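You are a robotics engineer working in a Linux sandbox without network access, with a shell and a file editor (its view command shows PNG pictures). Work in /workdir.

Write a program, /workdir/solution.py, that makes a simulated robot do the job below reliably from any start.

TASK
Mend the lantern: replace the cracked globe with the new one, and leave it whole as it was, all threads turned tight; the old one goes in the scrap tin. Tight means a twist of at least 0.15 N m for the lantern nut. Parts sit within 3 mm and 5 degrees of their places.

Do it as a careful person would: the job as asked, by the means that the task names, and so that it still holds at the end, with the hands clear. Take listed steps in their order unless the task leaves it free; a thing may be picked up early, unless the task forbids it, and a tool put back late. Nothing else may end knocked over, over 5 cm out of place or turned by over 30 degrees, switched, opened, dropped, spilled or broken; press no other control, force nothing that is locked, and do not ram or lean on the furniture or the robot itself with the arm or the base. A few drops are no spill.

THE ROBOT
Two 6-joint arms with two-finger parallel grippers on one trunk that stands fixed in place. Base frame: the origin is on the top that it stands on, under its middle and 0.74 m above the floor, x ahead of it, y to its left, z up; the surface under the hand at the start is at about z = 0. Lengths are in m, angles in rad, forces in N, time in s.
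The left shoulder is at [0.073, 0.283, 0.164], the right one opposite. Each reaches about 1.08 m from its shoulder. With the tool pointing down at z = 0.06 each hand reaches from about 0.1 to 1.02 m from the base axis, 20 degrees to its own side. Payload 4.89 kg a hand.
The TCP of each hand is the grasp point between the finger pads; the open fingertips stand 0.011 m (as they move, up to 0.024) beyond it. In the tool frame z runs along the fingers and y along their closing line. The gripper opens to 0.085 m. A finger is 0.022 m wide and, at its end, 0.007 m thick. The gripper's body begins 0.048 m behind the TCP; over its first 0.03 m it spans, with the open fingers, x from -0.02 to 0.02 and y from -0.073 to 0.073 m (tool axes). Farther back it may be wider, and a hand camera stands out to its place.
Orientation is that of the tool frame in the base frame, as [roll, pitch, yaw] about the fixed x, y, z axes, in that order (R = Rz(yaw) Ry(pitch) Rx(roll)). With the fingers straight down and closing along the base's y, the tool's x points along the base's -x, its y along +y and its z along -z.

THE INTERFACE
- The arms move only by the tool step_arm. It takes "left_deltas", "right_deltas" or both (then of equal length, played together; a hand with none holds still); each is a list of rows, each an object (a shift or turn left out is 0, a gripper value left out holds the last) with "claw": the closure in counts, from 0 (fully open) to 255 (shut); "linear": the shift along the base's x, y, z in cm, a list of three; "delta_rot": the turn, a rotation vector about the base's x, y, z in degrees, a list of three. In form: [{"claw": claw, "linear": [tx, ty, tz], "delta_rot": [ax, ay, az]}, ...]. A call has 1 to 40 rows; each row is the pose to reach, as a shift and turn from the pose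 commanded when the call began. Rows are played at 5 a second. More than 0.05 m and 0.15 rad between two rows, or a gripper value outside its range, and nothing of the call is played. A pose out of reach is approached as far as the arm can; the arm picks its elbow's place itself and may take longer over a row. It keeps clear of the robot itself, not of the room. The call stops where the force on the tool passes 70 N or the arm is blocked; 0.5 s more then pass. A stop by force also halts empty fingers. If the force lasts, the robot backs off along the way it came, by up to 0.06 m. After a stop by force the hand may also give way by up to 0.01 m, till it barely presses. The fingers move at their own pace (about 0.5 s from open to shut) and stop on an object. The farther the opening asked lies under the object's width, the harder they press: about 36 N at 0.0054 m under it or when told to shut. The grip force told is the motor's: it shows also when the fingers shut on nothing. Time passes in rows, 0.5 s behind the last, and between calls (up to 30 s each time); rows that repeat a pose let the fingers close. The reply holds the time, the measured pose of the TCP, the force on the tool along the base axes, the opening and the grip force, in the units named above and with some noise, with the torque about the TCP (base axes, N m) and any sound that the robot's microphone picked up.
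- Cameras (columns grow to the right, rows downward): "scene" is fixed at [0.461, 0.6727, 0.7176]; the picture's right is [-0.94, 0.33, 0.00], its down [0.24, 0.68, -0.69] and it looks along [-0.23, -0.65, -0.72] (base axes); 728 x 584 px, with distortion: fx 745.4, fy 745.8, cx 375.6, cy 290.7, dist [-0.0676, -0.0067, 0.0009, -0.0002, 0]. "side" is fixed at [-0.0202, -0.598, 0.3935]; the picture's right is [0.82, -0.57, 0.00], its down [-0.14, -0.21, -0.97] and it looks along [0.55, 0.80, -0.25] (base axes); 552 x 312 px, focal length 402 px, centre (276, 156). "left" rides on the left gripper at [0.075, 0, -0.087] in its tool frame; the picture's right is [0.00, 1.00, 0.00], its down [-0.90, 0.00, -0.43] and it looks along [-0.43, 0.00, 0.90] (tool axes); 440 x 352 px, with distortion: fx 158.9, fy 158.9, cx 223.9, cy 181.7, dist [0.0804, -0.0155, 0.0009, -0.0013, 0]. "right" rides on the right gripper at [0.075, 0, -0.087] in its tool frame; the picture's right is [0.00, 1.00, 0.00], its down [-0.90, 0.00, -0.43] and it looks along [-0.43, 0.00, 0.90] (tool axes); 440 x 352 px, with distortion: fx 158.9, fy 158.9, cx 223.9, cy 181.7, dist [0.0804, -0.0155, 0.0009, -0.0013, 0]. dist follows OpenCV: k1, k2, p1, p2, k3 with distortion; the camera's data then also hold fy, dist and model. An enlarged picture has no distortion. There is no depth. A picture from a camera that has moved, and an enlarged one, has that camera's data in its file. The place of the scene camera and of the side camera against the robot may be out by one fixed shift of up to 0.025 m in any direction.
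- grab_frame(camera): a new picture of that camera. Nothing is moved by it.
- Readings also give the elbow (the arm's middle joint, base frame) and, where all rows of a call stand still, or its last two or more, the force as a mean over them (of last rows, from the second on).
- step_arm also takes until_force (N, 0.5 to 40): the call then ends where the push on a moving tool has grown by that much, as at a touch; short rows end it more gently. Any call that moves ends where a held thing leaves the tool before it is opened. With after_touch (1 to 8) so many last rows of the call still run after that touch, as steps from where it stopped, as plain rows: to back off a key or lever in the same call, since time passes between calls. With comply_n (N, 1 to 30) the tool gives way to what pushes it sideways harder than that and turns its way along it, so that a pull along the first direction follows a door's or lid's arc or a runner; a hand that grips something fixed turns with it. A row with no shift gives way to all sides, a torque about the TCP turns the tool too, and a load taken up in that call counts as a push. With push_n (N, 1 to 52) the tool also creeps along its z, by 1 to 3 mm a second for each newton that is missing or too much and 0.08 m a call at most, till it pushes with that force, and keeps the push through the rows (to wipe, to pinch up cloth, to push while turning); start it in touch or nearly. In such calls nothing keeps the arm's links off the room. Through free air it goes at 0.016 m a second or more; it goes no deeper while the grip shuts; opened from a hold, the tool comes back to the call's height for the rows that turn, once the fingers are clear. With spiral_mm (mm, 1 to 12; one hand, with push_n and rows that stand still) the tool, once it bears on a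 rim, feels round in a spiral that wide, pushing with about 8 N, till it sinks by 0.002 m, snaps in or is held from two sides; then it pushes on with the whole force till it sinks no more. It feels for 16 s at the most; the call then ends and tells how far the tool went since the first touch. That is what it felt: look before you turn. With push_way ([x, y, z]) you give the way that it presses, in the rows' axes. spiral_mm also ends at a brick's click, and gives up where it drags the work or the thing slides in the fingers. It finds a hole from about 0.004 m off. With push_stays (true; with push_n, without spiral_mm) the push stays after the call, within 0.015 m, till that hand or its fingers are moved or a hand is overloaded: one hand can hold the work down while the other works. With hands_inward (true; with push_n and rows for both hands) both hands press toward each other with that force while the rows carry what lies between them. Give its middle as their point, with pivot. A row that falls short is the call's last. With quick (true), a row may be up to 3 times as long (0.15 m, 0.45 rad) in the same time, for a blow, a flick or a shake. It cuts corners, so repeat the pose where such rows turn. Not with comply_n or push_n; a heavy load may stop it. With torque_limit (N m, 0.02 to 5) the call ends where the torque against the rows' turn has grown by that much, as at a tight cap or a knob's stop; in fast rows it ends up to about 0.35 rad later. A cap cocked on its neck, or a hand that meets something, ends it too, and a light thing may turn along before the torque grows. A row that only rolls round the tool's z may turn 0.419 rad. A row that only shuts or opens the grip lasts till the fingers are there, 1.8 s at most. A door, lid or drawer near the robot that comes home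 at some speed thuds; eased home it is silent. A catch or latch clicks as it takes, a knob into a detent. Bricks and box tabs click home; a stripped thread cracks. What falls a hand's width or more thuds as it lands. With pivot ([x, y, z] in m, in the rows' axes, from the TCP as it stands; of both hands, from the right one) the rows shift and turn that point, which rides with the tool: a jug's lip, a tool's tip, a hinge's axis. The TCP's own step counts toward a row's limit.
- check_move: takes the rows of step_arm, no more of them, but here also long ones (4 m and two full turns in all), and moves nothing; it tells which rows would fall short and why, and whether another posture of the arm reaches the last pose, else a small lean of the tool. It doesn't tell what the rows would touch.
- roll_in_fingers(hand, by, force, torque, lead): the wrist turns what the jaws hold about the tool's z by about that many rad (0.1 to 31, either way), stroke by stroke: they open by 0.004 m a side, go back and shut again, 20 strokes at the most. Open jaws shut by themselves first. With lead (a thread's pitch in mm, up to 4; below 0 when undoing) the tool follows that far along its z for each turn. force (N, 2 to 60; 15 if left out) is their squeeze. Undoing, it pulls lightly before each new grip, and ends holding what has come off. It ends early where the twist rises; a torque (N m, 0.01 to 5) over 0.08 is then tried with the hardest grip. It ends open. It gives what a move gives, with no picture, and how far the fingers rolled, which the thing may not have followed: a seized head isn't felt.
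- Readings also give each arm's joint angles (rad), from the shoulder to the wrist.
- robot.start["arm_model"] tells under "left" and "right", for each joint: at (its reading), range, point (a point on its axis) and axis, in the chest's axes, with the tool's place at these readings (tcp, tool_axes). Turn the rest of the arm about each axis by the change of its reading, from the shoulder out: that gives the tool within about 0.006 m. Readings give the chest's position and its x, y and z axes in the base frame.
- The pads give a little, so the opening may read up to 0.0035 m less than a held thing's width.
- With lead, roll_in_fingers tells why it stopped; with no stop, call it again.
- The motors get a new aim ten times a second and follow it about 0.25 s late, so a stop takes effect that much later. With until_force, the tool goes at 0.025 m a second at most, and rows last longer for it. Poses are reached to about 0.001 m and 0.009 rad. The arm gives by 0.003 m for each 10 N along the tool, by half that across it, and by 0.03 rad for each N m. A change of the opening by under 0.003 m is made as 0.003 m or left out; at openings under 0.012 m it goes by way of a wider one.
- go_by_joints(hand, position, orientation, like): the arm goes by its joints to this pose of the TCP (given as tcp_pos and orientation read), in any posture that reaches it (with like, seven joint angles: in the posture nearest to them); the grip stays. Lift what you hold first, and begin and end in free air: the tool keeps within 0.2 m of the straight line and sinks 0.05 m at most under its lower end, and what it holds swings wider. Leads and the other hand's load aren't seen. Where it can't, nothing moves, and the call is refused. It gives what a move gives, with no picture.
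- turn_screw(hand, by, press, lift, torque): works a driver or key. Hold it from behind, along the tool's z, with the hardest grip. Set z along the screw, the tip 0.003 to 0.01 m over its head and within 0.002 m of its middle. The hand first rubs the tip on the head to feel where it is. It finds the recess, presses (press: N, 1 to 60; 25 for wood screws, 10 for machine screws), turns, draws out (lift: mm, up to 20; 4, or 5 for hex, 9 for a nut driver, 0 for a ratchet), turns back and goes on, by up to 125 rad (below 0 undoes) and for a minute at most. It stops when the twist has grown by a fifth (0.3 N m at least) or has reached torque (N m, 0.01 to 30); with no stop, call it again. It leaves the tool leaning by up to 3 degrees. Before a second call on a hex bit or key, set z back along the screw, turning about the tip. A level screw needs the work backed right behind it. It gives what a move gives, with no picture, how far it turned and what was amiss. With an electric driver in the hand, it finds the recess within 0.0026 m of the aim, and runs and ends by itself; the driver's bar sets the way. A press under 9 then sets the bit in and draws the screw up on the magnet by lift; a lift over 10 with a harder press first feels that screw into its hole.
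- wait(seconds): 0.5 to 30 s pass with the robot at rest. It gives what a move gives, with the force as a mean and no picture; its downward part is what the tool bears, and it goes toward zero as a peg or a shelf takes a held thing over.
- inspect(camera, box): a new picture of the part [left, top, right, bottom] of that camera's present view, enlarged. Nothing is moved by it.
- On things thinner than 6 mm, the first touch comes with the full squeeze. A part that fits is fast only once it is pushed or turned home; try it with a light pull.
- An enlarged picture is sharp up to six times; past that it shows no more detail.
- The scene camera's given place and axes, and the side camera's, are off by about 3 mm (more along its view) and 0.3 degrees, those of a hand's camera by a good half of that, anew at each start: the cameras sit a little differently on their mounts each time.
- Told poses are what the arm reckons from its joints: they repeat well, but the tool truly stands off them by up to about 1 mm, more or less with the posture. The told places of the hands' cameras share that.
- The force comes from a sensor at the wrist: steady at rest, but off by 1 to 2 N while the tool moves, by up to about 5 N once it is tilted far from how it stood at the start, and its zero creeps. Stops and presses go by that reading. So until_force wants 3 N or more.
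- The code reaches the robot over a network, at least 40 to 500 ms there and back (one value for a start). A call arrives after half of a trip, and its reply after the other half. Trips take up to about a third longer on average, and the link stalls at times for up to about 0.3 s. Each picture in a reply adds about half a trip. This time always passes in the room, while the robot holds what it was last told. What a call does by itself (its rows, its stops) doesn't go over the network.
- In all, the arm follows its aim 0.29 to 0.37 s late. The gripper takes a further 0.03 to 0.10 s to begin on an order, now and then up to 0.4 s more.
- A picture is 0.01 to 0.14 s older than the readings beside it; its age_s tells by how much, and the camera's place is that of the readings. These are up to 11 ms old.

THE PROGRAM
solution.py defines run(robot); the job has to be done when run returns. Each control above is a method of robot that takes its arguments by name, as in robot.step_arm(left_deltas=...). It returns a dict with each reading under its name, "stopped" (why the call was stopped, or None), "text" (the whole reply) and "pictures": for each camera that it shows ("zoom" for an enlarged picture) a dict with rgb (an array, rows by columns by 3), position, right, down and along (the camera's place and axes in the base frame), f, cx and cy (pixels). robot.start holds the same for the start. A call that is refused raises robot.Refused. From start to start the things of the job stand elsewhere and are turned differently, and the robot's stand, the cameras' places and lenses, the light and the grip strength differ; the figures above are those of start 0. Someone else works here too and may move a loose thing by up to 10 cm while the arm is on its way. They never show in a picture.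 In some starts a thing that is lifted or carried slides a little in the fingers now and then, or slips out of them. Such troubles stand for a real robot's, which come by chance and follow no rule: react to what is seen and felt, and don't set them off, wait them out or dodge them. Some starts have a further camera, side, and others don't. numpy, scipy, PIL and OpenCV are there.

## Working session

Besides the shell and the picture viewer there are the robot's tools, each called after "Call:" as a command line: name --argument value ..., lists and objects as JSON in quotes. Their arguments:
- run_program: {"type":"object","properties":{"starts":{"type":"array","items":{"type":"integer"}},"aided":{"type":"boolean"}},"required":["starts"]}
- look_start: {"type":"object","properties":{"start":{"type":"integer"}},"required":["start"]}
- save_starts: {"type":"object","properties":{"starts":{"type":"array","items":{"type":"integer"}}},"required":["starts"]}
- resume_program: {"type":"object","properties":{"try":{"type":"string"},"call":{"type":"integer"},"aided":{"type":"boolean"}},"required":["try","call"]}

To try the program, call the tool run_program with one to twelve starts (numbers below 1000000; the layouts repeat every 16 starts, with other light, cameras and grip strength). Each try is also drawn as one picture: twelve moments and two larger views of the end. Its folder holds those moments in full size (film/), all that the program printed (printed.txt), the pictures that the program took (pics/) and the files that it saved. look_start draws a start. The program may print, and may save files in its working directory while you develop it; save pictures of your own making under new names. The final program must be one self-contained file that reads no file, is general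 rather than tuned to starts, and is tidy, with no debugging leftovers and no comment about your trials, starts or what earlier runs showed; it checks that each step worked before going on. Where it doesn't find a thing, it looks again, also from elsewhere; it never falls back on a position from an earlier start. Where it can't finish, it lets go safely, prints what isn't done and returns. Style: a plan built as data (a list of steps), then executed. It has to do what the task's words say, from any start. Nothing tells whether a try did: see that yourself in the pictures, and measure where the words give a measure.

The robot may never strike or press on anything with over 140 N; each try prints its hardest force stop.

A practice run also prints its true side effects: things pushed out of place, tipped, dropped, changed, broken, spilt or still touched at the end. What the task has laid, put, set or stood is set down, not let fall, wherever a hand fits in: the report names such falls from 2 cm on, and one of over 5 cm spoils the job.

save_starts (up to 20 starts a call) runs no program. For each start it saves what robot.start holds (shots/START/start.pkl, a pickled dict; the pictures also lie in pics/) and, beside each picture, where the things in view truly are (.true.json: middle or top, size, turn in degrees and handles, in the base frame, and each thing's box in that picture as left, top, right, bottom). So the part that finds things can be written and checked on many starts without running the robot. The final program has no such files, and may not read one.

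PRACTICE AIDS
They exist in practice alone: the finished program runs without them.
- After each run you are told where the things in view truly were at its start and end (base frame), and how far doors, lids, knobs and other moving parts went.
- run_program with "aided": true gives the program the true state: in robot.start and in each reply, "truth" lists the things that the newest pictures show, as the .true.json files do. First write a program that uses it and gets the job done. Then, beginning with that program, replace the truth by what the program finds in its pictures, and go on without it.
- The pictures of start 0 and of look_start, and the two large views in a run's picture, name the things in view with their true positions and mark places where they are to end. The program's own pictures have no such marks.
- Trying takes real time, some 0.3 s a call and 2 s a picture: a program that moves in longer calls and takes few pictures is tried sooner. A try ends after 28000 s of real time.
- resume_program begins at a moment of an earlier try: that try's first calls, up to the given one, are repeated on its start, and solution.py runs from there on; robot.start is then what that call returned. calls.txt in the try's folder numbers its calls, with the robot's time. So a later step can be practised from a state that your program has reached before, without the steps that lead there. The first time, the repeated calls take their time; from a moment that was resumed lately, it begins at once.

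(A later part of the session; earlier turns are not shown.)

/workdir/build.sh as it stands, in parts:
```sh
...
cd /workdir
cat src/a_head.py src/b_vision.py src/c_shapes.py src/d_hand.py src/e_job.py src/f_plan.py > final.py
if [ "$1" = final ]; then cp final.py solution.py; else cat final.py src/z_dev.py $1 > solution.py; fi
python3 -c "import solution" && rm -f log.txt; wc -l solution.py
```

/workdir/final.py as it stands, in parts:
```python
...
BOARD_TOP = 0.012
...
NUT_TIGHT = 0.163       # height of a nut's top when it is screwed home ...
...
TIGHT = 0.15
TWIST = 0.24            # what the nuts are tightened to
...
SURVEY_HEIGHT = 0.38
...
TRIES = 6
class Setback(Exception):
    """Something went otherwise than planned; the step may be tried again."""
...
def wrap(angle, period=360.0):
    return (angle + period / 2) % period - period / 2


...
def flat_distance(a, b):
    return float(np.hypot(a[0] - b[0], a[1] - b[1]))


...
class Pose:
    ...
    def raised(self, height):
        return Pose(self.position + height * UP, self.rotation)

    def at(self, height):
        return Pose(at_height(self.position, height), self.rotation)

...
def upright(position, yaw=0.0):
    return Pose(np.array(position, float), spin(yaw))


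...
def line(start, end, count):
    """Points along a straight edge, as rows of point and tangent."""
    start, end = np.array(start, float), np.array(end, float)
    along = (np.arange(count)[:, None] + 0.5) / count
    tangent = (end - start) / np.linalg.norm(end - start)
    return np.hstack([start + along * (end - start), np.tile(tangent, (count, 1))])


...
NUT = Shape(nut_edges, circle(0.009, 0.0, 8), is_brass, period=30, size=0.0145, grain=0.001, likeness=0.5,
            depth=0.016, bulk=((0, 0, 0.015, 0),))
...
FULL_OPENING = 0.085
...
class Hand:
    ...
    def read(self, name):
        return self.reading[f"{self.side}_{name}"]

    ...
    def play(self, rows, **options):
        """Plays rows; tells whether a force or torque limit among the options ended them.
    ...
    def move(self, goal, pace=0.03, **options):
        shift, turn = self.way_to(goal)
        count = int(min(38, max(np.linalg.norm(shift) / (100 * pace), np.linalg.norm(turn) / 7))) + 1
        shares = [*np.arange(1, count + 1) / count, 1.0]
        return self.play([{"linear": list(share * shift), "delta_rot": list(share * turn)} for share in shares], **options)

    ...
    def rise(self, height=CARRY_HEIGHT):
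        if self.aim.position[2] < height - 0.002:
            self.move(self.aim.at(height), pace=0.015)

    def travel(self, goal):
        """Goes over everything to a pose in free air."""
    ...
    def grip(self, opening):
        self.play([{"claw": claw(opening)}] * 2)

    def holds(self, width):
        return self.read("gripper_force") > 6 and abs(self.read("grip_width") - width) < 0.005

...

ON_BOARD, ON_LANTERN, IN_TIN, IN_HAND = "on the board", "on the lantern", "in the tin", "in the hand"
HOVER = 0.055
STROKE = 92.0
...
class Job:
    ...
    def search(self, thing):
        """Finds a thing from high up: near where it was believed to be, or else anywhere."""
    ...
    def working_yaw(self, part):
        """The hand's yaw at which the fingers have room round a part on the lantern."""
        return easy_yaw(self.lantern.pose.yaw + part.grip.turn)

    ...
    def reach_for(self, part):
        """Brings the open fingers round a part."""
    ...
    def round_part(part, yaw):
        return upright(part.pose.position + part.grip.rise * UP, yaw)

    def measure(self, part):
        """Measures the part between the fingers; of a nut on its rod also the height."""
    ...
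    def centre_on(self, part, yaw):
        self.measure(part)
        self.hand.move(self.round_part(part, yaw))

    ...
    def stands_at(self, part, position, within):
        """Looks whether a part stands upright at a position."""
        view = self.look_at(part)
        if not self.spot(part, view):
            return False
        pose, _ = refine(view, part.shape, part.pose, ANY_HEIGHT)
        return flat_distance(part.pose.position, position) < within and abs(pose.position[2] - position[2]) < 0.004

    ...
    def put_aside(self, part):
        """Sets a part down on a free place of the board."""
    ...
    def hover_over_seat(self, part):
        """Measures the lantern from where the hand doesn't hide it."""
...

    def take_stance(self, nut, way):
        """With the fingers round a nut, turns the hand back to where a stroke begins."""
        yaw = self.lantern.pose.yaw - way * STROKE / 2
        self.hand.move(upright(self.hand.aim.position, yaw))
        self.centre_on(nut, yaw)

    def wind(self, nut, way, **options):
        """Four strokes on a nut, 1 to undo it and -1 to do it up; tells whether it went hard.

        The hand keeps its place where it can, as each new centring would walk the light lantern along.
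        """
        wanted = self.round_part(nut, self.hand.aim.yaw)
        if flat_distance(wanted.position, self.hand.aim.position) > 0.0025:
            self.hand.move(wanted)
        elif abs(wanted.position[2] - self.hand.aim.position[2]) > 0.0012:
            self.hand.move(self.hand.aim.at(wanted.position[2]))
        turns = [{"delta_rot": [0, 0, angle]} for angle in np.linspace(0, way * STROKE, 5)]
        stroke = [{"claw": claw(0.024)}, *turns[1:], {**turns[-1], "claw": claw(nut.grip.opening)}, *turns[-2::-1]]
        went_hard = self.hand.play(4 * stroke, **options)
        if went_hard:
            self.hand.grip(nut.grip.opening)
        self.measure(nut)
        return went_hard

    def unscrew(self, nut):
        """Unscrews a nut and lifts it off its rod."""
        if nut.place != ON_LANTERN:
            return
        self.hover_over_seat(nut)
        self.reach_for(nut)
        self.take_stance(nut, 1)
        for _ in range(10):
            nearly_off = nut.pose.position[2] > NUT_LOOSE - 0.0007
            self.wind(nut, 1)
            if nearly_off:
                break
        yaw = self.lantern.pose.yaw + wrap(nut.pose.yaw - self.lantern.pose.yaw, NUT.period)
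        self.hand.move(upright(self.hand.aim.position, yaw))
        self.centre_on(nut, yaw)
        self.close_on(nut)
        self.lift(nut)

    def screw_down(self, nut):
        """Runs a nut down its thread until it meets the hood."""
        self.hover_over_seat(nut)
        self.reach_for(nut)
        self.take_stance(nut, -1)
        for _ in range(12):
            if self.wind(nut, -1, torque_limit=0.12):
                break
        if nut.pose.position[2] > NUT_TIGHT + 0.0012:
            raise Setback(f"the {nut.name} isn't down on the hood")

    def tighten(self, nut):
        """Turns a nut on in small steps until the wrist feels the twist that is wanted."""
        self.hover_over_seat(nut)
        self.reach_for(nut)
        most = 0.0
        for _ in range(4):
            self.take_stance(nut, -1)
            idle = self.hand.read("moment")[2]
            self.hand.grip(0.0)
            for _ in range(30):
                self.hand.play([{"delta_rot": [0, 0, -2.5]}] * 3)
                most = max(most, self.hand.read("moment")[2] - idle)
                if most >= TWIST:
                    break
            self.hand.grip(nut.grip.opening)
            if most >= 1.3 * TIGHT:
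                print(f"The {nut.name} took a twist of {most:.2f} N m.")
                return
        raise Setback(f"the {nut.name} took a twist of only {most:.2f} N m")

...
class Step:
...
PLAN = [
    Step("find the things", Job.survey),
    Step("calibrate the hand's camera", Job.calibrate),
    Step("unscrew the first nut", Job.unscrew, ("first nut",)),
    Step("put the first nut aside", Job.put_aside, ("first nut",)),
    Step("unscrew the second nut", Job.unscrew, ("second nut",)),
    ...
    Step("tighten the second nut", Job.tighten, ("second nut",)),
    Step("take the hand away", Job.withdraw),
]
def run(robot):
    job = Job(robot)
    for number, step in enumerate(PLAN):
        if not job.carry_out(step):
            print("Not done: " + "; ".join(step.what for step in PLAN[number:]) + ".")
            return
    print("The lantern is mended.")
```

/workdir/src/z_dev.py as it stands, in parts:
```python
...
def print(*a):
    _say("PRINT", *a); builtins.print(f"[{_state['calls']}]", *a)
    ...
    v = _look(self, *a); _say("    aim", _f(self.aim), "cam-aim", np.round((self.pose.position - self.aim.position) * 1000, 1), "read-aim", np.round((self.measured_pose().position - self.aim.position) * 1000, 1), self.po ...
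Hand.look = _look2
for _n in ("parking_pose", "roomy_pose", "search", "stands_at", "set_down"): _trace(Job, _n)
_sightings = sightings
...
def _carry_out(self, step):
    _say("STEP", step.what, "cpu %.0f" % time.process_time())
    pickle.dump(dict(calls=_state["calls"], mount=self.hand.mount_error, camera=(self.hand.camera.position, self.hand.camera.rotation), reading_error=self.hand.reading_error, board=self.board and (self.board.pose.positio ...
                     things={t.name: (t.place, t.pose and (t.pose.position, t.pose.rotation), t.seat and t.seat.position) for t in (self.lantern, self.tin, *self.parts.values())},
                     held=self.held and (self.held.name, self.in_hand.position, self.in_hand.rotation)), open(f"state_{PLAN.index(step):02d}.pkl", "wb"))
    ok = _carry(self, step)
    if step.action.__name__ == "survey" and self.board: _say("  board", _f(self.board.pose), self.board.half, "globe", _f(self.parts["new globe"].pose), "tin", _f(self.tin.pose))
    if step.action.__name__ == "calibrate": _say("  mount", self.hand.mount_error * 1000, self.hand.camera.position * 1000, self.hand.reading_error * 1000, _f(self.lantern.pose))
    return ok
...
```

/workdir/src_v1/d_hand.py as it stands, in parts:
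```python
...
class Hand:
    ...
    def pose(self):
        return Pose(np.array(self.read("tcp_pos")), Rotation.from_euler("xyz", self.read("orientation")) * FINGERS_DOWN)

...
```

```bash
cd /workdir && cut -c1-215 runs/012_start3/log.txt | grep -v "picture\|check every\|TRUE \(lantern hood\|cracked\|globe\|scrap\|lantern work\)" | sed 's/stopped in row/STOP/; s/(left hand): the force on the tool changed by as much as was asked; the c//'
```

```text
[   1  191.5]    arm 2  [0.369, 0.1447, 0.2549] yaw -104.6 F [0.2, -1.0, 0.2] Mz 0.01 w 0.0269 g 21.7  
[   1  191.5]       TRUE lantern tank [0.387, 0.208, 0.086] yaw -100.0 tilt 0 [0.012, 0.16]
[   1  191.5]       TRUE lantern nut [0.395, 0.255, 0.155] yaw -100.0 tilt 0 [0.147, 0.163]
[   1  191.5]       TRUE lantern nut [0.369, 0.144, 0.232] yaw -36.0 tilt 0 [0.224, 0.24]
[   2  191.5]     aim ([0.3691 0.145  0.255 ] y-104.7 t0.0) cam-aim [ 0.5 -0.1  0.2] read-aim [-0.1 -0.3 -0. ] 2
[   2  191.5]   spot lantern . -> True ([ 0.3876  0.2086 -0.    ] y-100.2 t0.0) [0.58, 0.25, 0.24]
[   3  192.9]    arm 3  [0.379, 0.1614, 0.2287] yaw -100.2 F [0.0, -0.4, 1.0] Mz 0.02 w 0.0269 g 21.7  
[   3  192.9]       TRUE lantern nut [0.379, 0.161, 0.206] yaw -32.0 tilt 0 [0.198, 0.214]
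[   4  192.9]     aim ([0.3791 0.1613 0.2282] y-100.2 t0.1) cam-aim [0.3 0.1 0.8] read-aim [-0.1  0.1  0.5] 3
[   4  192.9]   spot rod . 0.0025 -> True ([0.3793 0.1614 0.16  ] y-100.2 t0.0) [0.8, 0.8, 0.8]
[   5  192.9]     aim ([0.3791 0.1613 0.2282] y-100.2 t0.1) cam-aim [ 0.3 -0.   0.8] read-aim [-0.1  0.1  0.5] 3
[   5  192.9]   check_grip -> True ([ 0.0008  0.0002 -0.0153] y23.5 t0.1)
[   5  192.9] OFFSET [0.001, 0] ([0.3802 0.1622 0.1848] y-100.2 t0.1)
[   6  195.8]    arm 8 {'until_force': 4.0} [0.3801, 0.1619, 0.1965] yaw -100.2 F [0.2, -0.7, -0.5] Mz 0.0 w 0.0269 g 21.7  
[   6  195.8]       TRUE lantern nut [0.38, 0.161, 0.174] yaw -32.0 tilt 0 [0.166, 0.182]
[   7  197.8]    arm 15 {'until_force': 4.0} [0.3803, 0.162, 0.1902] yaw -100.2 F [-0.3, -0.2, 1.3] Mz 0.01 w 0.0269 g 22.1 STOP 7  
[   7  197.8]       TRUE lantern nut [0.381, 0.161, 0.168] yaw -32.0 tilt 0 [0.159, 0.176]
[   8  200.9]    arm 12 {'push_n': 6.0} [0.3806, 0.1618, 0.19] yaw -100.2 F [-0.8, 0.3, 6.3] Mz 0.0 w 0.0269 g 21.1  
[   8  200.9]       TRUE lantern nut [0.396, 0.255, 0.155] yaw -100.0 tilt 0 [0.147, 0.163]
[   8  200.9]       TRUE lantern nut [0.381, 0.161, 0.167] yaw -32.0 tilt 0 [0.159, 0.175]
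[   9  204.0]    arm 12 {'push_n': 6.0} [0.3807, 0.1604, 0.1843] yaw -100.2 F [-1.9, -5.5, 5.7] Mz 0.02 w 0.0269 g 21.6  
[   9  204.0]       TRUE lantern tank [0.388, 0.207, 0.086] yaw -99.0 tilt 0 [0.012, 0.16]
[   9  204.0]       TRUE lantern nut [0.395, 0.254, 0.155] yaw -99.0 tilt 0 [0.147, 0.163]
[   9  204.0]       TRUE lantern nut [0.38, 0.16, 0.161] yaw -32.0 tilt 0 [0.153, 0.17]
[  10  204.0]     aim ([0.3807 0.1604 0.1843] y-100.2 t0.4) cam-aim [ 0.4  0.  -0.1] read-aim [0. 0. 0.] 1
[  10  204.0]   check_grip -> False ([ 0.0007  0.0002 -0.0153] y23.1 t0.1)
[  11  205.6]    arm 9 {'until_force': 4.0} [0.3805, 0.1605, 0.1844] yaw -100.2 F [0.2, -2.8, -0.5] Mz 0.01 w 0.0269 g 21.2 STOP 3  
[  11  205.6]       TRUE lantern nut [0.38, 0.16, 0.162] yaw -32.0 tilt 0 [0.154, 0.17]
[  11  205.6] STUCK
[  12  206.9]    arm 2  [0.3808, 0.162, 0.1842] yaw -100.2 F [-0.2, -0.1, 1.1] Mz 0.01 w 0.0384 g 0.0  
[  13  208.8]    arm 6  [0.3802, 0.1624, 0.255] yaw -100.2 F [-0.8, -0.3, 0.6] Mz 0.0 w 0.0384 g 0.0  
[  13  208.8] STEP set the first nut on its rod cpu 1
[  14  210.1]    arm 3  [0.3744, 0.1374, 0.2549] yaw -100.2 F [-0.4, 0.6, 0.3] Mz -0.01 w 0.0384 g 0.1  
[  15  210.1]     aim ([0.3747 0.1369 0.255 ] y-100.2 t0.0) cam-aim [ 0.3  0.2 -0. ] read-aim [-0.3  0.5 -0.1] 4
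[  15  210.1]   spot lantern . -> True ([ 0.3884  0.2072 -0.    ] y-98.9 t0.0) [0.52, 0.26, 0.25]
[  16  210.1]     aim ([0.3747 0.1369 0.255 ] y-100.2 t0.0) cam-aim [ 0.3  0.3 -0.1] read-aim [-0.3  0.5 -0.1] 4
[  16  210.1]   spot first nut . -> True ([0.381  0.1599 0.17  ] y-77.6 t0.0) [0.95, 0.94, 0.94]
[  16  210.1]   stands_at first nut [0.381  0.1598 0.17  ] 0.0030 -> True 
[  16  210.1] STEP screw the first nut down cpu 2
[  17  211.6]    arm 2  [0.3771, 0.1354, 0.2548] yaw -98.8 F [0.1, -0.7, 1.3] Mz 0.0 w 0.0384 g 0.0  
[  18  211.6]     aim ([0.3771 0.1352 0.255 ] y-98.9 t0.1) cam-aim [ 0.1  0.3 -0. ] read-aim [-0.   0.2 -0.2] 5
[  18  211.6]   spot lantern . -> True ([ 0.3881  0.2074 -0.    ] y-98.9 t0.0) [0.53, 0.25, 0.24]
[  19  213.1]    arm 3  [0.3807, 0.1597, 0.2398] yaw -98.8 F [-0.3, -0.3, 1.2] Mz 0.0 w 0.0384 g 0.1  
[  20  214.2]    arm 2  [0.3808, 0.1596, 0.2398] yaw -98.8 F [-0.3, -0.3, 1.1] Mz 0.0 w 0.0384 g 0.1  
[  21  214.2]     aim ([0.3807 0.1599 0.2396] y-98.9 t0.1) cam-aim [ 0.5 -0.2  0.4] read-aim [ 0.1 -0.3  0.2] 6
[  21  214.2]   spot first nut . -> True ([0.3811 0.1602 0.17  ] y-106.8 t0.0) [0.93, 0.93, 0.93]
[  22  215.7]    arm 3  [0.3806, 0.1603, 0.2297] yaw -106.8 F [0.2, 0.0, 1.2] Mz 0.01 w 0.0384 g 0.1  
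[  23  218.5]    arm 11 {'until_force': 4.0} [0.3809, 0.1603, 0.1849] yaw -106.8 F [-0.4, 0.4, 1.0] Mz 0.01 w 0.0384 g 0.1  
[  24  218.5]     aim ([0.381  0.1602 0.1846] y-106.8 t0.0) cam-aim [ 0.1 -0.   0.5] read-aim [-0.1  0.1  0.3] 6
[  24  218.5]   spot first nut . 0.0060 -> True ([0.3808 0.1603 0.17  ] y-106.8 t0.0) [0.94, 0.94, 0.93]
[  24  218.5]   measure first nut -> None ([0.3807 0.1597 0.1692] y-106.9 t0.0)
[  25  219.8]    arm 2  [0.3807, 0.1602, 0.1838] yaw -106.8 F [0.0, -0.4, 0.7] Mz 0.0 w 0.0384 g 0.1  
[  26  222.3]    arm 9  [0.3806, 0.1602, 0.1837] yaw -53.0 F [0.5, -1.4, 0.0] Mz 0.01 w 0.0384 g 0.0  
[  27  222.3]     aim ([0.3807 0.1599 0.1837] y-52.9 t0.1) cam-aim [0.9 0.3 0.1] read-aim [-0.1  0.3 -0. ] 6
[  27  222.3]   spot first nut . 0.0060 -> True ([0.381  0.1598 0.1692] y-106.8 t0.0) [0.97, 0.97, 0.97]
[  27  222.3]   measure first nut -> None ([0.381  0.1597 0.1691] y-106.8 t0.0)
[  28  223.5]    arm 2  [0.3806, 0.1602, 0.1837] yaw -53.0 F [0.3, -1.4, 0.2] Mz 0.01 w 0.0384 g 0.2  
[  29  236.0]    arm 40 {'torque_limit': 0.12} [0.3814, 0.16, 0.1834] yaw -52.7 F [-0.4, -0.7, 1.1] Mz 0.01 w 0.0381 g 0.1  
[  29  236.0]       TRUE lantern nut [0.381, 0.159, 0.161] yaw 3.0 tilt 0 [0.153, 0.169]
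[  30  236.0]     aim ([0.381  0.1599 0.1836] y-52.9 t0.1) cam-aim [ 1.3  0.1 -0.4] read-aim [ 0.4  0.1 -0.2] 6
[  30  236.0]   spot first nut . 0.0060 -> True ([0.3811 0.1598 0.1691] y-102.1 t0.0) [0.92, 0.91, 0.91]
[  30  236.0]   measure first nut -> None ([0.3815 0.1593 0.1681] y-101.9 t0.0)
[  31  247.9]    arm 40 {'torque_limit': 0.12} [0.381, 0.16, 0.1836] yaw -53.1 F [0.2, -0.3, 0.9] Mz 0.01 w 0.0384 g 0.1  
[  31  247.9]       TRUE lantern tank [0.388, 0.206, 0.086] yaw -98.0 tilt 0 [0.012, 0.16]
[  31  247.9]       TRUE lantern nut [0.395, 0.254, 0.155] yaw -98.0 tilt 0 [0.147, 0.163]
[  31  247.9]       TRUE lantern nut [0.382, 0.159, 0.16] yaw 72.0 tilt 0 [0.152, 0.168]
[  32  247.9]     aim ([0.381  0.1599 0.1836] y-52.9 t0.1) cam-aim [ 0.8  0.2 -0. ] read-aim [-0.   0.1  0. ] 6
[  32  247.9]   spot first nut . 0.0060 -> True ([0.3821 0.1594 0.1681] y-93.3 t0.0) [0.95, 0.95, 0.95]
[  32  247.9]   measure first nut -> None ([0.3824 0.159  0.1674] y-93.2 t0.0)
[  33  249.2]    arm 2  [0.3808, 0.1602, 0.1816] yaw -53.3 F [0.1, -0.2, 1.3] Mz 0.01 w 0.0384 g 0.0  
[  34  261.4]    arm 40 {'torque_limit': 0.12} [0.3811, 0.1605, 0.182] yaw -52.8 F [-1.0, -0.2, 0.5] Mz 0.01 w 0.0381 g 0.1  
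[  34  261.4]       TRUE lantern tank [0.388, 0.206, 0.086] yaw -99.0 tilt 0 [0.012, 0.16]
[  34  261.4]       TRUE lantern nut [0.395, 0.253, 0.155] yaw -99.0 tilt 0 [0.147, 0.163]
[  34  261.4]       TRUE lantern nut [0.381, 0.158, 0.159] yaw 128.0 tilt 0 [0.151, 0.167]
[  35  261.4]     aim ([0.381  0.16   0.1819] y-53.0 t0.1) cam-aim [1.1 0.4 0. ] read-aim [0.1 0.5 0.1] 6
[  35  261.4]   spot first nut . 0.0060 -> True ([0.381  0.159  0.1674] y-96.2 t0.0) [0.92, 0.92, 0.91]
[  35  261.4]   measure first nut -> None ([0.3815 0.1584 0.1664] y-96.7 t0.0)
[  36  273.3]    arm 40 {'torque_limit': 0.12} [0.3808, 0.1597, 0.1815] yaw -53.1 F [-0.3, -0.2, 1.6] Mz 0.0 w 0.0384 g 0.1  
[  36  273.3]       TRUE lantern tank [0.387, 0.205, 0.086] yaw -99.0 tilt 0 [0.012, 0.16]
[  36  273.3]       TRUE lantern nut [0.395, 0.252, 0.155] yaw -99.0 tilt 0 [0.147, 0.163]
[  36  273.3]       TRUE lantern nut [0.379, 0.157, 0.158] yaw -150.0 tilt 0 [0.15, 0.166]
[  37  273.3]     aim ([0.381  0.16   0.1818] y-53.0 t0.1) cam-aim [ 0.9 -0.8 -0.5] read-aim [-0.2 -0.3 -0.3] 6
[  37  273.3]   spot first nut . 0.0060 -> True ([0.3799 0.1574 0.1664] y-106.1 t0.0) [0.94, 0.94, 0.94]
[  37  273.3]   measure first nut -> None ([0.3802 0.157  0.1656] y-105.4 t0.0)
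[  38  274.5]    arm 2  [0.3806, 0.1568, 0.1802] yaw -52.7 F [-0.5, -0.6, 1.0] Mz 0.01 w 0.0384 g 0.2  
[  39  286.6]    arm 40 {'torque_limit': 0.12} [0.3806, 0.1576, 0.1801] yaw -52.8 F [-0.2, -0.6, 0.7] Mz 0.01 w 0.0381 g 0.0  
[  39  286.6]       TRUE lantern tank [0.387, 0.204, 0.086] yaw -99.0 tilt 0 [0.012, 0.16]
[  39  286.6]       TRUE lantern nut [0.38, 0.157, 0.157] yaw -90.0 tilt 0 [0.149, 0.165]
[  40  286.6]     aim ([0.3803 0.157  0.1801] y-52.9 t0.0) cam-aim [1.1 0.2 0.1] read-aim [ 0.3  0.6 -0. ] 6
[  40  286.6]   spot first nut . 0.0060 -> True ([0.3804 0.1574 0.1656] y-104.6 t0.0) [0.96, 0.95, 0.95]
[  40  286.6]   measure first nut -> None ([0.3806 0.1571 0.1651] y-104.5 t0.0)
[  41  298.5]    arm 40 {'torque_limit': 0.12} [0.3805, 0.1572, 0.1799] yaw -52.7 F [-0.5, -0.5, 1.0] Mz 0.01 w 0.0384 g 0.0  
[  41  298.5]       TRUE lantern tank [0.388, 0.204, 0.086] yaw -99.0 tilt 0 [0.012, 0.16]
[  41  298.5]       TRUE lantern nut [0.38, 0.157, 0.156] yaw -40.0 tilt 0 [0.148, 0.164]
[  42  298.5]     aim ([0.3804 0.1571 0.1801] y-52.9 t0.0) cam-aim [ 0.9 -0.2 -0.1] read-aim [ 0.1  0.1 -0.2] 6
[  42  298.5]   spot first nut . 0.0060 -> True ([0.3804 0.1574 0.1651] y-86.2 t0.0) [0.92, 0.92, 0.92]
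[  42  298.5]   measure first nut -> None ([0.3808 0.1569 0.1642] y-84.7 t0.0)
[  43  299.8]    arm 2  [0.3802, 0.157, 0.1787] yaw -52.8 F [-0.4, -1.1, 1.3] Mz 0.0 w 0.0381 g 0.0  
[  44  311.9]    arm 40 {'torque_limit': 0.12} [0.3806, 0.1567, 0.1785] yaw -52.7 F [0.1, -0.4, 0.6] Mz 0.0 w 0.0384 g 0.0  
[  44  311.9]       TRUE lantern nut [0.395, 0.251, 0.155] yaw -99.0 tilt 0 [0.147, 0.163]
[  44  311.9]       TRUE lantern nut [0.38, 0.157, 0.156] yaw 2.0 tilt 0 [0.148, 0.164]
[  45  311.9]     aim ([0.3804 0.157  0.1787] y-52.8 t0.1) cam-aim [ 1.1 -0.4 -0. ] read-aim [ 0.2 -0.3 -0.2] 6
[  45  311.9]   spot first nut . 0.0060 -> True ([0.3804 0.1573 0.1642] y-71.9 t0.0) [0.92, 0.91, 0.89]
[  45  311.9]   measure first nut -> None ([0.3808 0.1567 0.1633] y-72.9 t0.0)
[  46  313.8]    arm 40 {'torque_limit': 0.12} [0.3802, 0.1569, 0.1783] yaw -114.0 F [0.4, -0.2, 1.0] Mz 0.08 w 0.0384 g 0.1 STOP 6 (left hand): the torque grew by the amount asked; the commanded pose is n
[  46  313.8]       TRUE lantern nut [0.38, 0.157, 0.155] yaw -54.0 tilt 0 [0.147, 0.163]
[  47  314.9]    arm 2  [0.3803, 0.1569, 0.1784] yaw -112.0 F [0.0, -0.3, 1.0] Mz 0.01 w 0.0384 g 0.0  
[  48  314.9]     aim ([0.3803 0.1569 0.1784] y-112.0 t0.2) cam-aim [ 0.5  0.3 -0.1] read-aim [0. 0. 0.] 1
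[  48  314.9]   spot first nut . 0.0060 -> True ([0.3808 0.1569 0.1633] y-98.7 t0.0) [0.95, 0.95, 0.95]
[  48  314.9]   measure first nut -> None ([0.3807 0.1567 0.1629] y-99.1 t0.0)
[  48  314.9] STEP tighten the first nut cpu 3
[  49  316.8]    arm 5  [0.3768, 0.1355, 0.2553] yaw -99.2 F [0.1, -0.4, 1.2] Mz -0.01 w 0.0384 g 0.1  
[  50  316.8]     aim ([0.3768 0.1354 0.2551] y-99.1 t0.1) cam-aim [ 0.3 -0.  -0.1] read-aim [-0.   0.1  0.2] 2
[  50  316.8]   spot lantern . -> True ([ 0.3883  0.2045 -0.    ] y-98.9 t0.0) [0.54, 0.24, 0.24]
[  51  318.3]    arm 3  [0.3811, 0.1567, 0.2323] yaw -99.1 F [0.2, -0.6, 0.8] Mz 0.01 w 0.0384 g 0.1  
[  52  319.4]    arm 2  [0.381, 0.1566, 0.2322] yaw -99.2 F [0.0, -0.8, 0.5] Mz 0.01 w 0.0384 g 0.1  
[  53  319.4]     aim ([0.381  0.1568 0.2323] y-99.0 t0.0) cam-aim [ 0.4 -0.3 -0.2] read-aim [ 0.  -0.2 -0.1] 4
[  53  319.4]   spot first nut . -> True ([0.3808 0.1568 0.1629] y-99.2 t0.0) [0.94, 0.94, 0.91]
[  54  320.6]    arm 2  [0.3806, 0.1572, 0.222] yaw -99.2 F [0.3, -0.8, 1.0] Mz 0.02 w 0.0384 g 0.1  
[  55  323.3]    arm 10 {'until_force': 4.0} [0.3807, 0.1569, 0.1776] yaw -99.2 F [-0.1, -0.4, 2.0] Mz 0.02 w 0.0384 g 0.0  
[  56  323.3]     aim ([0.3808 0.1569 0.1774] y-99.2 t0.0) cam-aim [0.6 0.2 0. ] read-aim [-0.1  0.   0.2] 6
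[  56  323.3]   spot first nut . 0.0060 -> True ([0.381  0.1567 0.1629] y-99.4 t0.0) [0.97, 0.97, 0.97]
[  56  323.3]   measure first nut -> None ([0.381  0.1568 0.163 ] y-99.2 t0.0)
[  57  324.6]    arm 2  [0.3807, 0.1569, 0.1777] yaw -99.2 F [-0.1, -0.2, 2.0] Mz 0.02 w 0.0384 g 0.1  
[  58  326.9]    arm 8  [0.3805, 0.1569, 0.1774] yaw -52.9 F [-0.3, -0.6, 0.8] Mz 0.01 w 0.0384 g 0.1  
[  59  326.9]     aim ([0.3809 0.1568 0.1775] y-52.9 t0.0) cam-aim [ 0.5 -0.  -0.2] read-aim [-0.4  0.1 -0.1] 6
[  59  326.9]   spot first nut . 0.0060 -> True ([0.3809 0.1566 0.163 ] y-99.2 t0.0) [0.96, 0.71, 0.71]
[  59  326.9]   measure first nut -> None ([0.3809 0.1566 0.163 ] y-99.2 t0.0)
[  60  328.1]    arm 2  [0.3806, 0.1569, 0.1773] yaw -52.9 F [-0.4, -0.4, 1.0] Mz 0.01 w 0.0384 g 0.1  
[  61  329.4]    arm 2  [0.3804, 0.1563, 0.1771] yaw -52.9 F [-1.8, -3.3, 0.9] Mz -0.01 w 0.0289 g 37.2  
[  61  329.4]       TRUE lantern nut [0.38, 0.156, 0.156] yaw -54.0 tilt 0 [0.147, 0.164]
[  62  330.7]    arm 3  [0.3806, 0.1562, 0.177] yaw -54.9 F [-3.1, -3.5, 2.1] Mz 0.2 w 0.0289 g 36.8  
[  62  330.7]       TRUE lantern nut [0.38, 0.156, 0.155] yaw -54.0 tilt 0 [0.147, 0.163]
[  63  332.0]    arm 3  [0.3807, 0.1561, 0.177] yaw -57.3 F [-3.0, -3.7, 0.6] Mz 0.15 w 0.0289 g 36.5  
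[  64  333.3]    arm 3  [0.3806, 0.1561, 0.1769] yaw -60.2 F [0.0, -0.5, 0.9] Mz 0.1 w 0.0289 g 37.0  
[  65  334.6]    arm 3  [0.3807, 0.1562, 0.177] yaw -62.5 F [-2.7, -2.8, 0.7] Mz 0.11 w 0.0289 g 36.5  
[  65  334.6]       TRUE lantern nut [0.381, 0.157, 0.156] yaw -54.0 tilt 0 [0.147, 0.164]
[  66  335.9]    arm 3  [0.3807, 0.1561, 0.177] yaw -65.1 F [-1.0, -1.1, 1.4] Mz 0.01 w 0.0286 g 36.5  
[  66  335.9]       TRUE lantern nut [0.381, 0.157, 0.155] yaw -54.0 tilt 0 [0.147, 0.163]
[  67  337.2]    arm 3  [0.3808, 0.1561, 0.1769] yaw -67.7 F [-2.2, -2.8, 1.4] Mz -0.01 w 0.0279 g 36.7  
[  68  338.5]    arm 3  [0.3807, 0.1561, 0.177] yaw -70.5 F [-2.1, -2.6, 0.7] Mz -0.08 w 0.0275 g 36.4  
[  69  339.8]    arm 3  [0.3807, 0.1561, 0.177] yaw -73.2 F [-0.3, 0.1, 1.5] Mz -0.16 w 0.0272 g 36.5  
[  70  341.1]    arm 3  [0.3807, 0.1561, 0.177] yaw -75.2 F [0.4, 0.6, 2.2] Mz 0.0 w 0.0269 g 37.0  
[  71  342.4]    arm 3  [0.3807, 0.1561, 0.177] yaw -77.2 F [0.1, -0.3, 1.9] Mz 0.32 w 0.0269 g 36.9  
[  72  343.6]    arm 2  [0.3807, 0.1561, 0.1769] yaw -77.8 F [0.7, -0.5, 1.3] Mz 0.01 w 0.0381 g 0.1  
[  72  343.6] PRINT The first nut took a twist of 0.31 N m.
[  73  345.8]    arm 7  [0.3804, 0.1565, 0.2551] yaw -77.8 F [0.6, -0.6, 0.5] Mz -0.01 w 0.0381 g 0.1  
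```

```bash
cd /workdir && python3 - <<'E'
p='src/e_job.py'; s=open(p).read()
def sub(a,b,new):
    global s
    i=s.index(a); j=s.index(b,i) if b else len(s); s=s[:i]+new+s[j:]
def rep(a,b):
    global s
    assert s.count(a)==1,(a,s.count(a)); s=s.replace(a,b)
rep('''ON_BOARD, ON_LANTERN, IN_TIN, IN_HAND = "on the board", "on the lantern", "in the tin", "in the hand"''',
    '''ON_BOARD, ON_LANTERN, IN_TIN, IN_HAND, LOST = "on the board", "on the lantern", "in the tin", "in the hand", "lost"''')
sub('    def take_stance(self','    def wind(self','''    def take_stance(self, nut, turn, on_flats=False):
        """With the fingers round a nut, turns the hand to about that turn against the rods' line."""
        yaw = self.lantern.pose.yaw + turn
        if on_flats:
            yaw += wrap(nut.pose.yaw - yaw, NUT.period)
        self.hand.move(upright(self.hand.aim.position, yaw))
        self.centre_on(nut, yaw)

''')
rep("self.take_stance(nut, 1)","self.take_stance(nut, -STROKE / 2)")
rep('''        yaw = self.lantern.pose.yaw + wrap(nut.pose.yaw - self.lantern.pose.yaw, NUT.period)
        self.hand.move(upright(self.hand.aim.position, yaw))
        self.centre_on(nut, yaw)
''','''        self.take_stance(nut, 0, on_flats=True)
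''')
rep('''        self.take_stance(nut, -1)
        for _ in range(12):''','''        self.take_stance(nut, STROKE / 2)
        for _ in range(12):''')
sub('    def tighten(self',None,'''    def twist(self):
        """Shuts the fingers and turns on in small steps, till the twist is reached or they slip; returns the most."""
        idle, most = self.hand.read("moment")[2], 0.0
        self.hand.grip(0.0)
        for _ in range(40):
            self.hand.play([{"delta_rot": [0, 0, -1.5]}] * 3)
            felt = self.hand.read("moment")[2] - idle
            most = max(most, felt)
            if most >= TWIST or felt < most - 0.08:
                break
        return most

    def tighten(self, nut):
        """Turns a nut on until the wrist feels more than the twist that counts as tight."""
        self.hover_over_seat(nut)
        self.reach_for(nut)
        for _ in range(4):
            self.take_stance(nut, 30, on_flats=True)
            twist = self.twist()
            self.hand.grip(nut.grip.opening)
            self.measure(nut)
            if twist >= 1.3 * TIGHT and nut.pose.position[2] < NUT_TIGHT + 0.0012:
                print(f"The {nut.name} took a twist of {twist:.2f} N m.")
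                return
        raise Setback(f"the {nut.name} isn't tight on the hood")

    # ------------------------------------------------------------ ending, and going on after a setback

    def withdraw(self):
        self.hand.rise(SURVEY_HEIGHT)

    def find_again(self, part):
        """Finds a part that has left the fingers: in its seat, or on the board."""
        last, seat = part.pose, self.lantern.pose * part.seat
        if flat_distance(last.position, seat.position) < 0.03:
            part.pose = seat
            self.hand.travel(self.round_part(part, self.working_yaw(part)).raised(HOVER))
            if self.stands_at(part, seat.position, 0.008):
                part.place = ON_LANTERN
                return
        on_board = replace(part, place=ON_BOARD, pose=last.at(BOARD_TOP + part.shape.depth))
        self.search(on_board)
        part.place, part.pose = ON_BOARD, on_board.pose

    def recover(self):
        """Brings the hand clear, with the held part if it still has it."""
        self.hand.play([{}])
        part = self.held
        if part and not self.hand.holds(part.grip.width):
            self.held = None
            part.place, part.pose = LOST, upright(self.hand.pose.position, (self.hand.pose * self.in_hand).yaw)
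        if not self.held:
            self.hand.grip(min(FULL_OPENING, self.hand.read("grip_width") + 0.012))
        self.hand.rise()

    def carry_out(self, step):
        """Does a step of the plan, several times if need be; tells whether it is done."""
        for attempt in range(TRIES):
            try:
                if attempt:
                    self.recover()
                for part in self.parts.values():
                    if part.place == LOST:
                        self.find_again(part)
                step.action(self, *(self.parts[name] for name in step.parts))
                return True
            except (Setback, self.hand.robot.Refused) as setback:
                print(f"Trying to {step.what}: {setback}.")
        return False

    def let_go(self):
        """Sets down what the hand still holds, and takes the hand away."""
        self.recover()
        if self.held:
            self.put_aside(self.held)
        self.withdraw()
''')
open(p,'w').write(s)
p='src/f_plan.py'; s=open(p).read()
rep('''    Step("take the hand away"''','''    Step("see that the cracked globe is still in the tin", Job.discard, ("cracked globe",)),
    Step("take the hand away"''')
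rep('''            print("Not done: "''','''            job.carry_out(Step("let go", Job.let_go))
            print("Not done: "''')
open(p,'w').write(s)
p='src/z_dev.py'; s=open(p).read()
rep('''open(f"state_{PLAN.index(step):02d}.pkl", "wb")''','''open(f"state_{PLAN.index(step) if step in PLAN else 99:02d}.pkl", "wb")''')
rep('''Hand.look = _look2''','')
rep('''"stands_at", "set_down")''','''"stands_at", "set_down", "find_again", "twist")''')
open(p,'w').write(s)
E
./build.sh; python3 -m pyflakes final.py 2>/dev/null
```

```text
1214 solution.py
```

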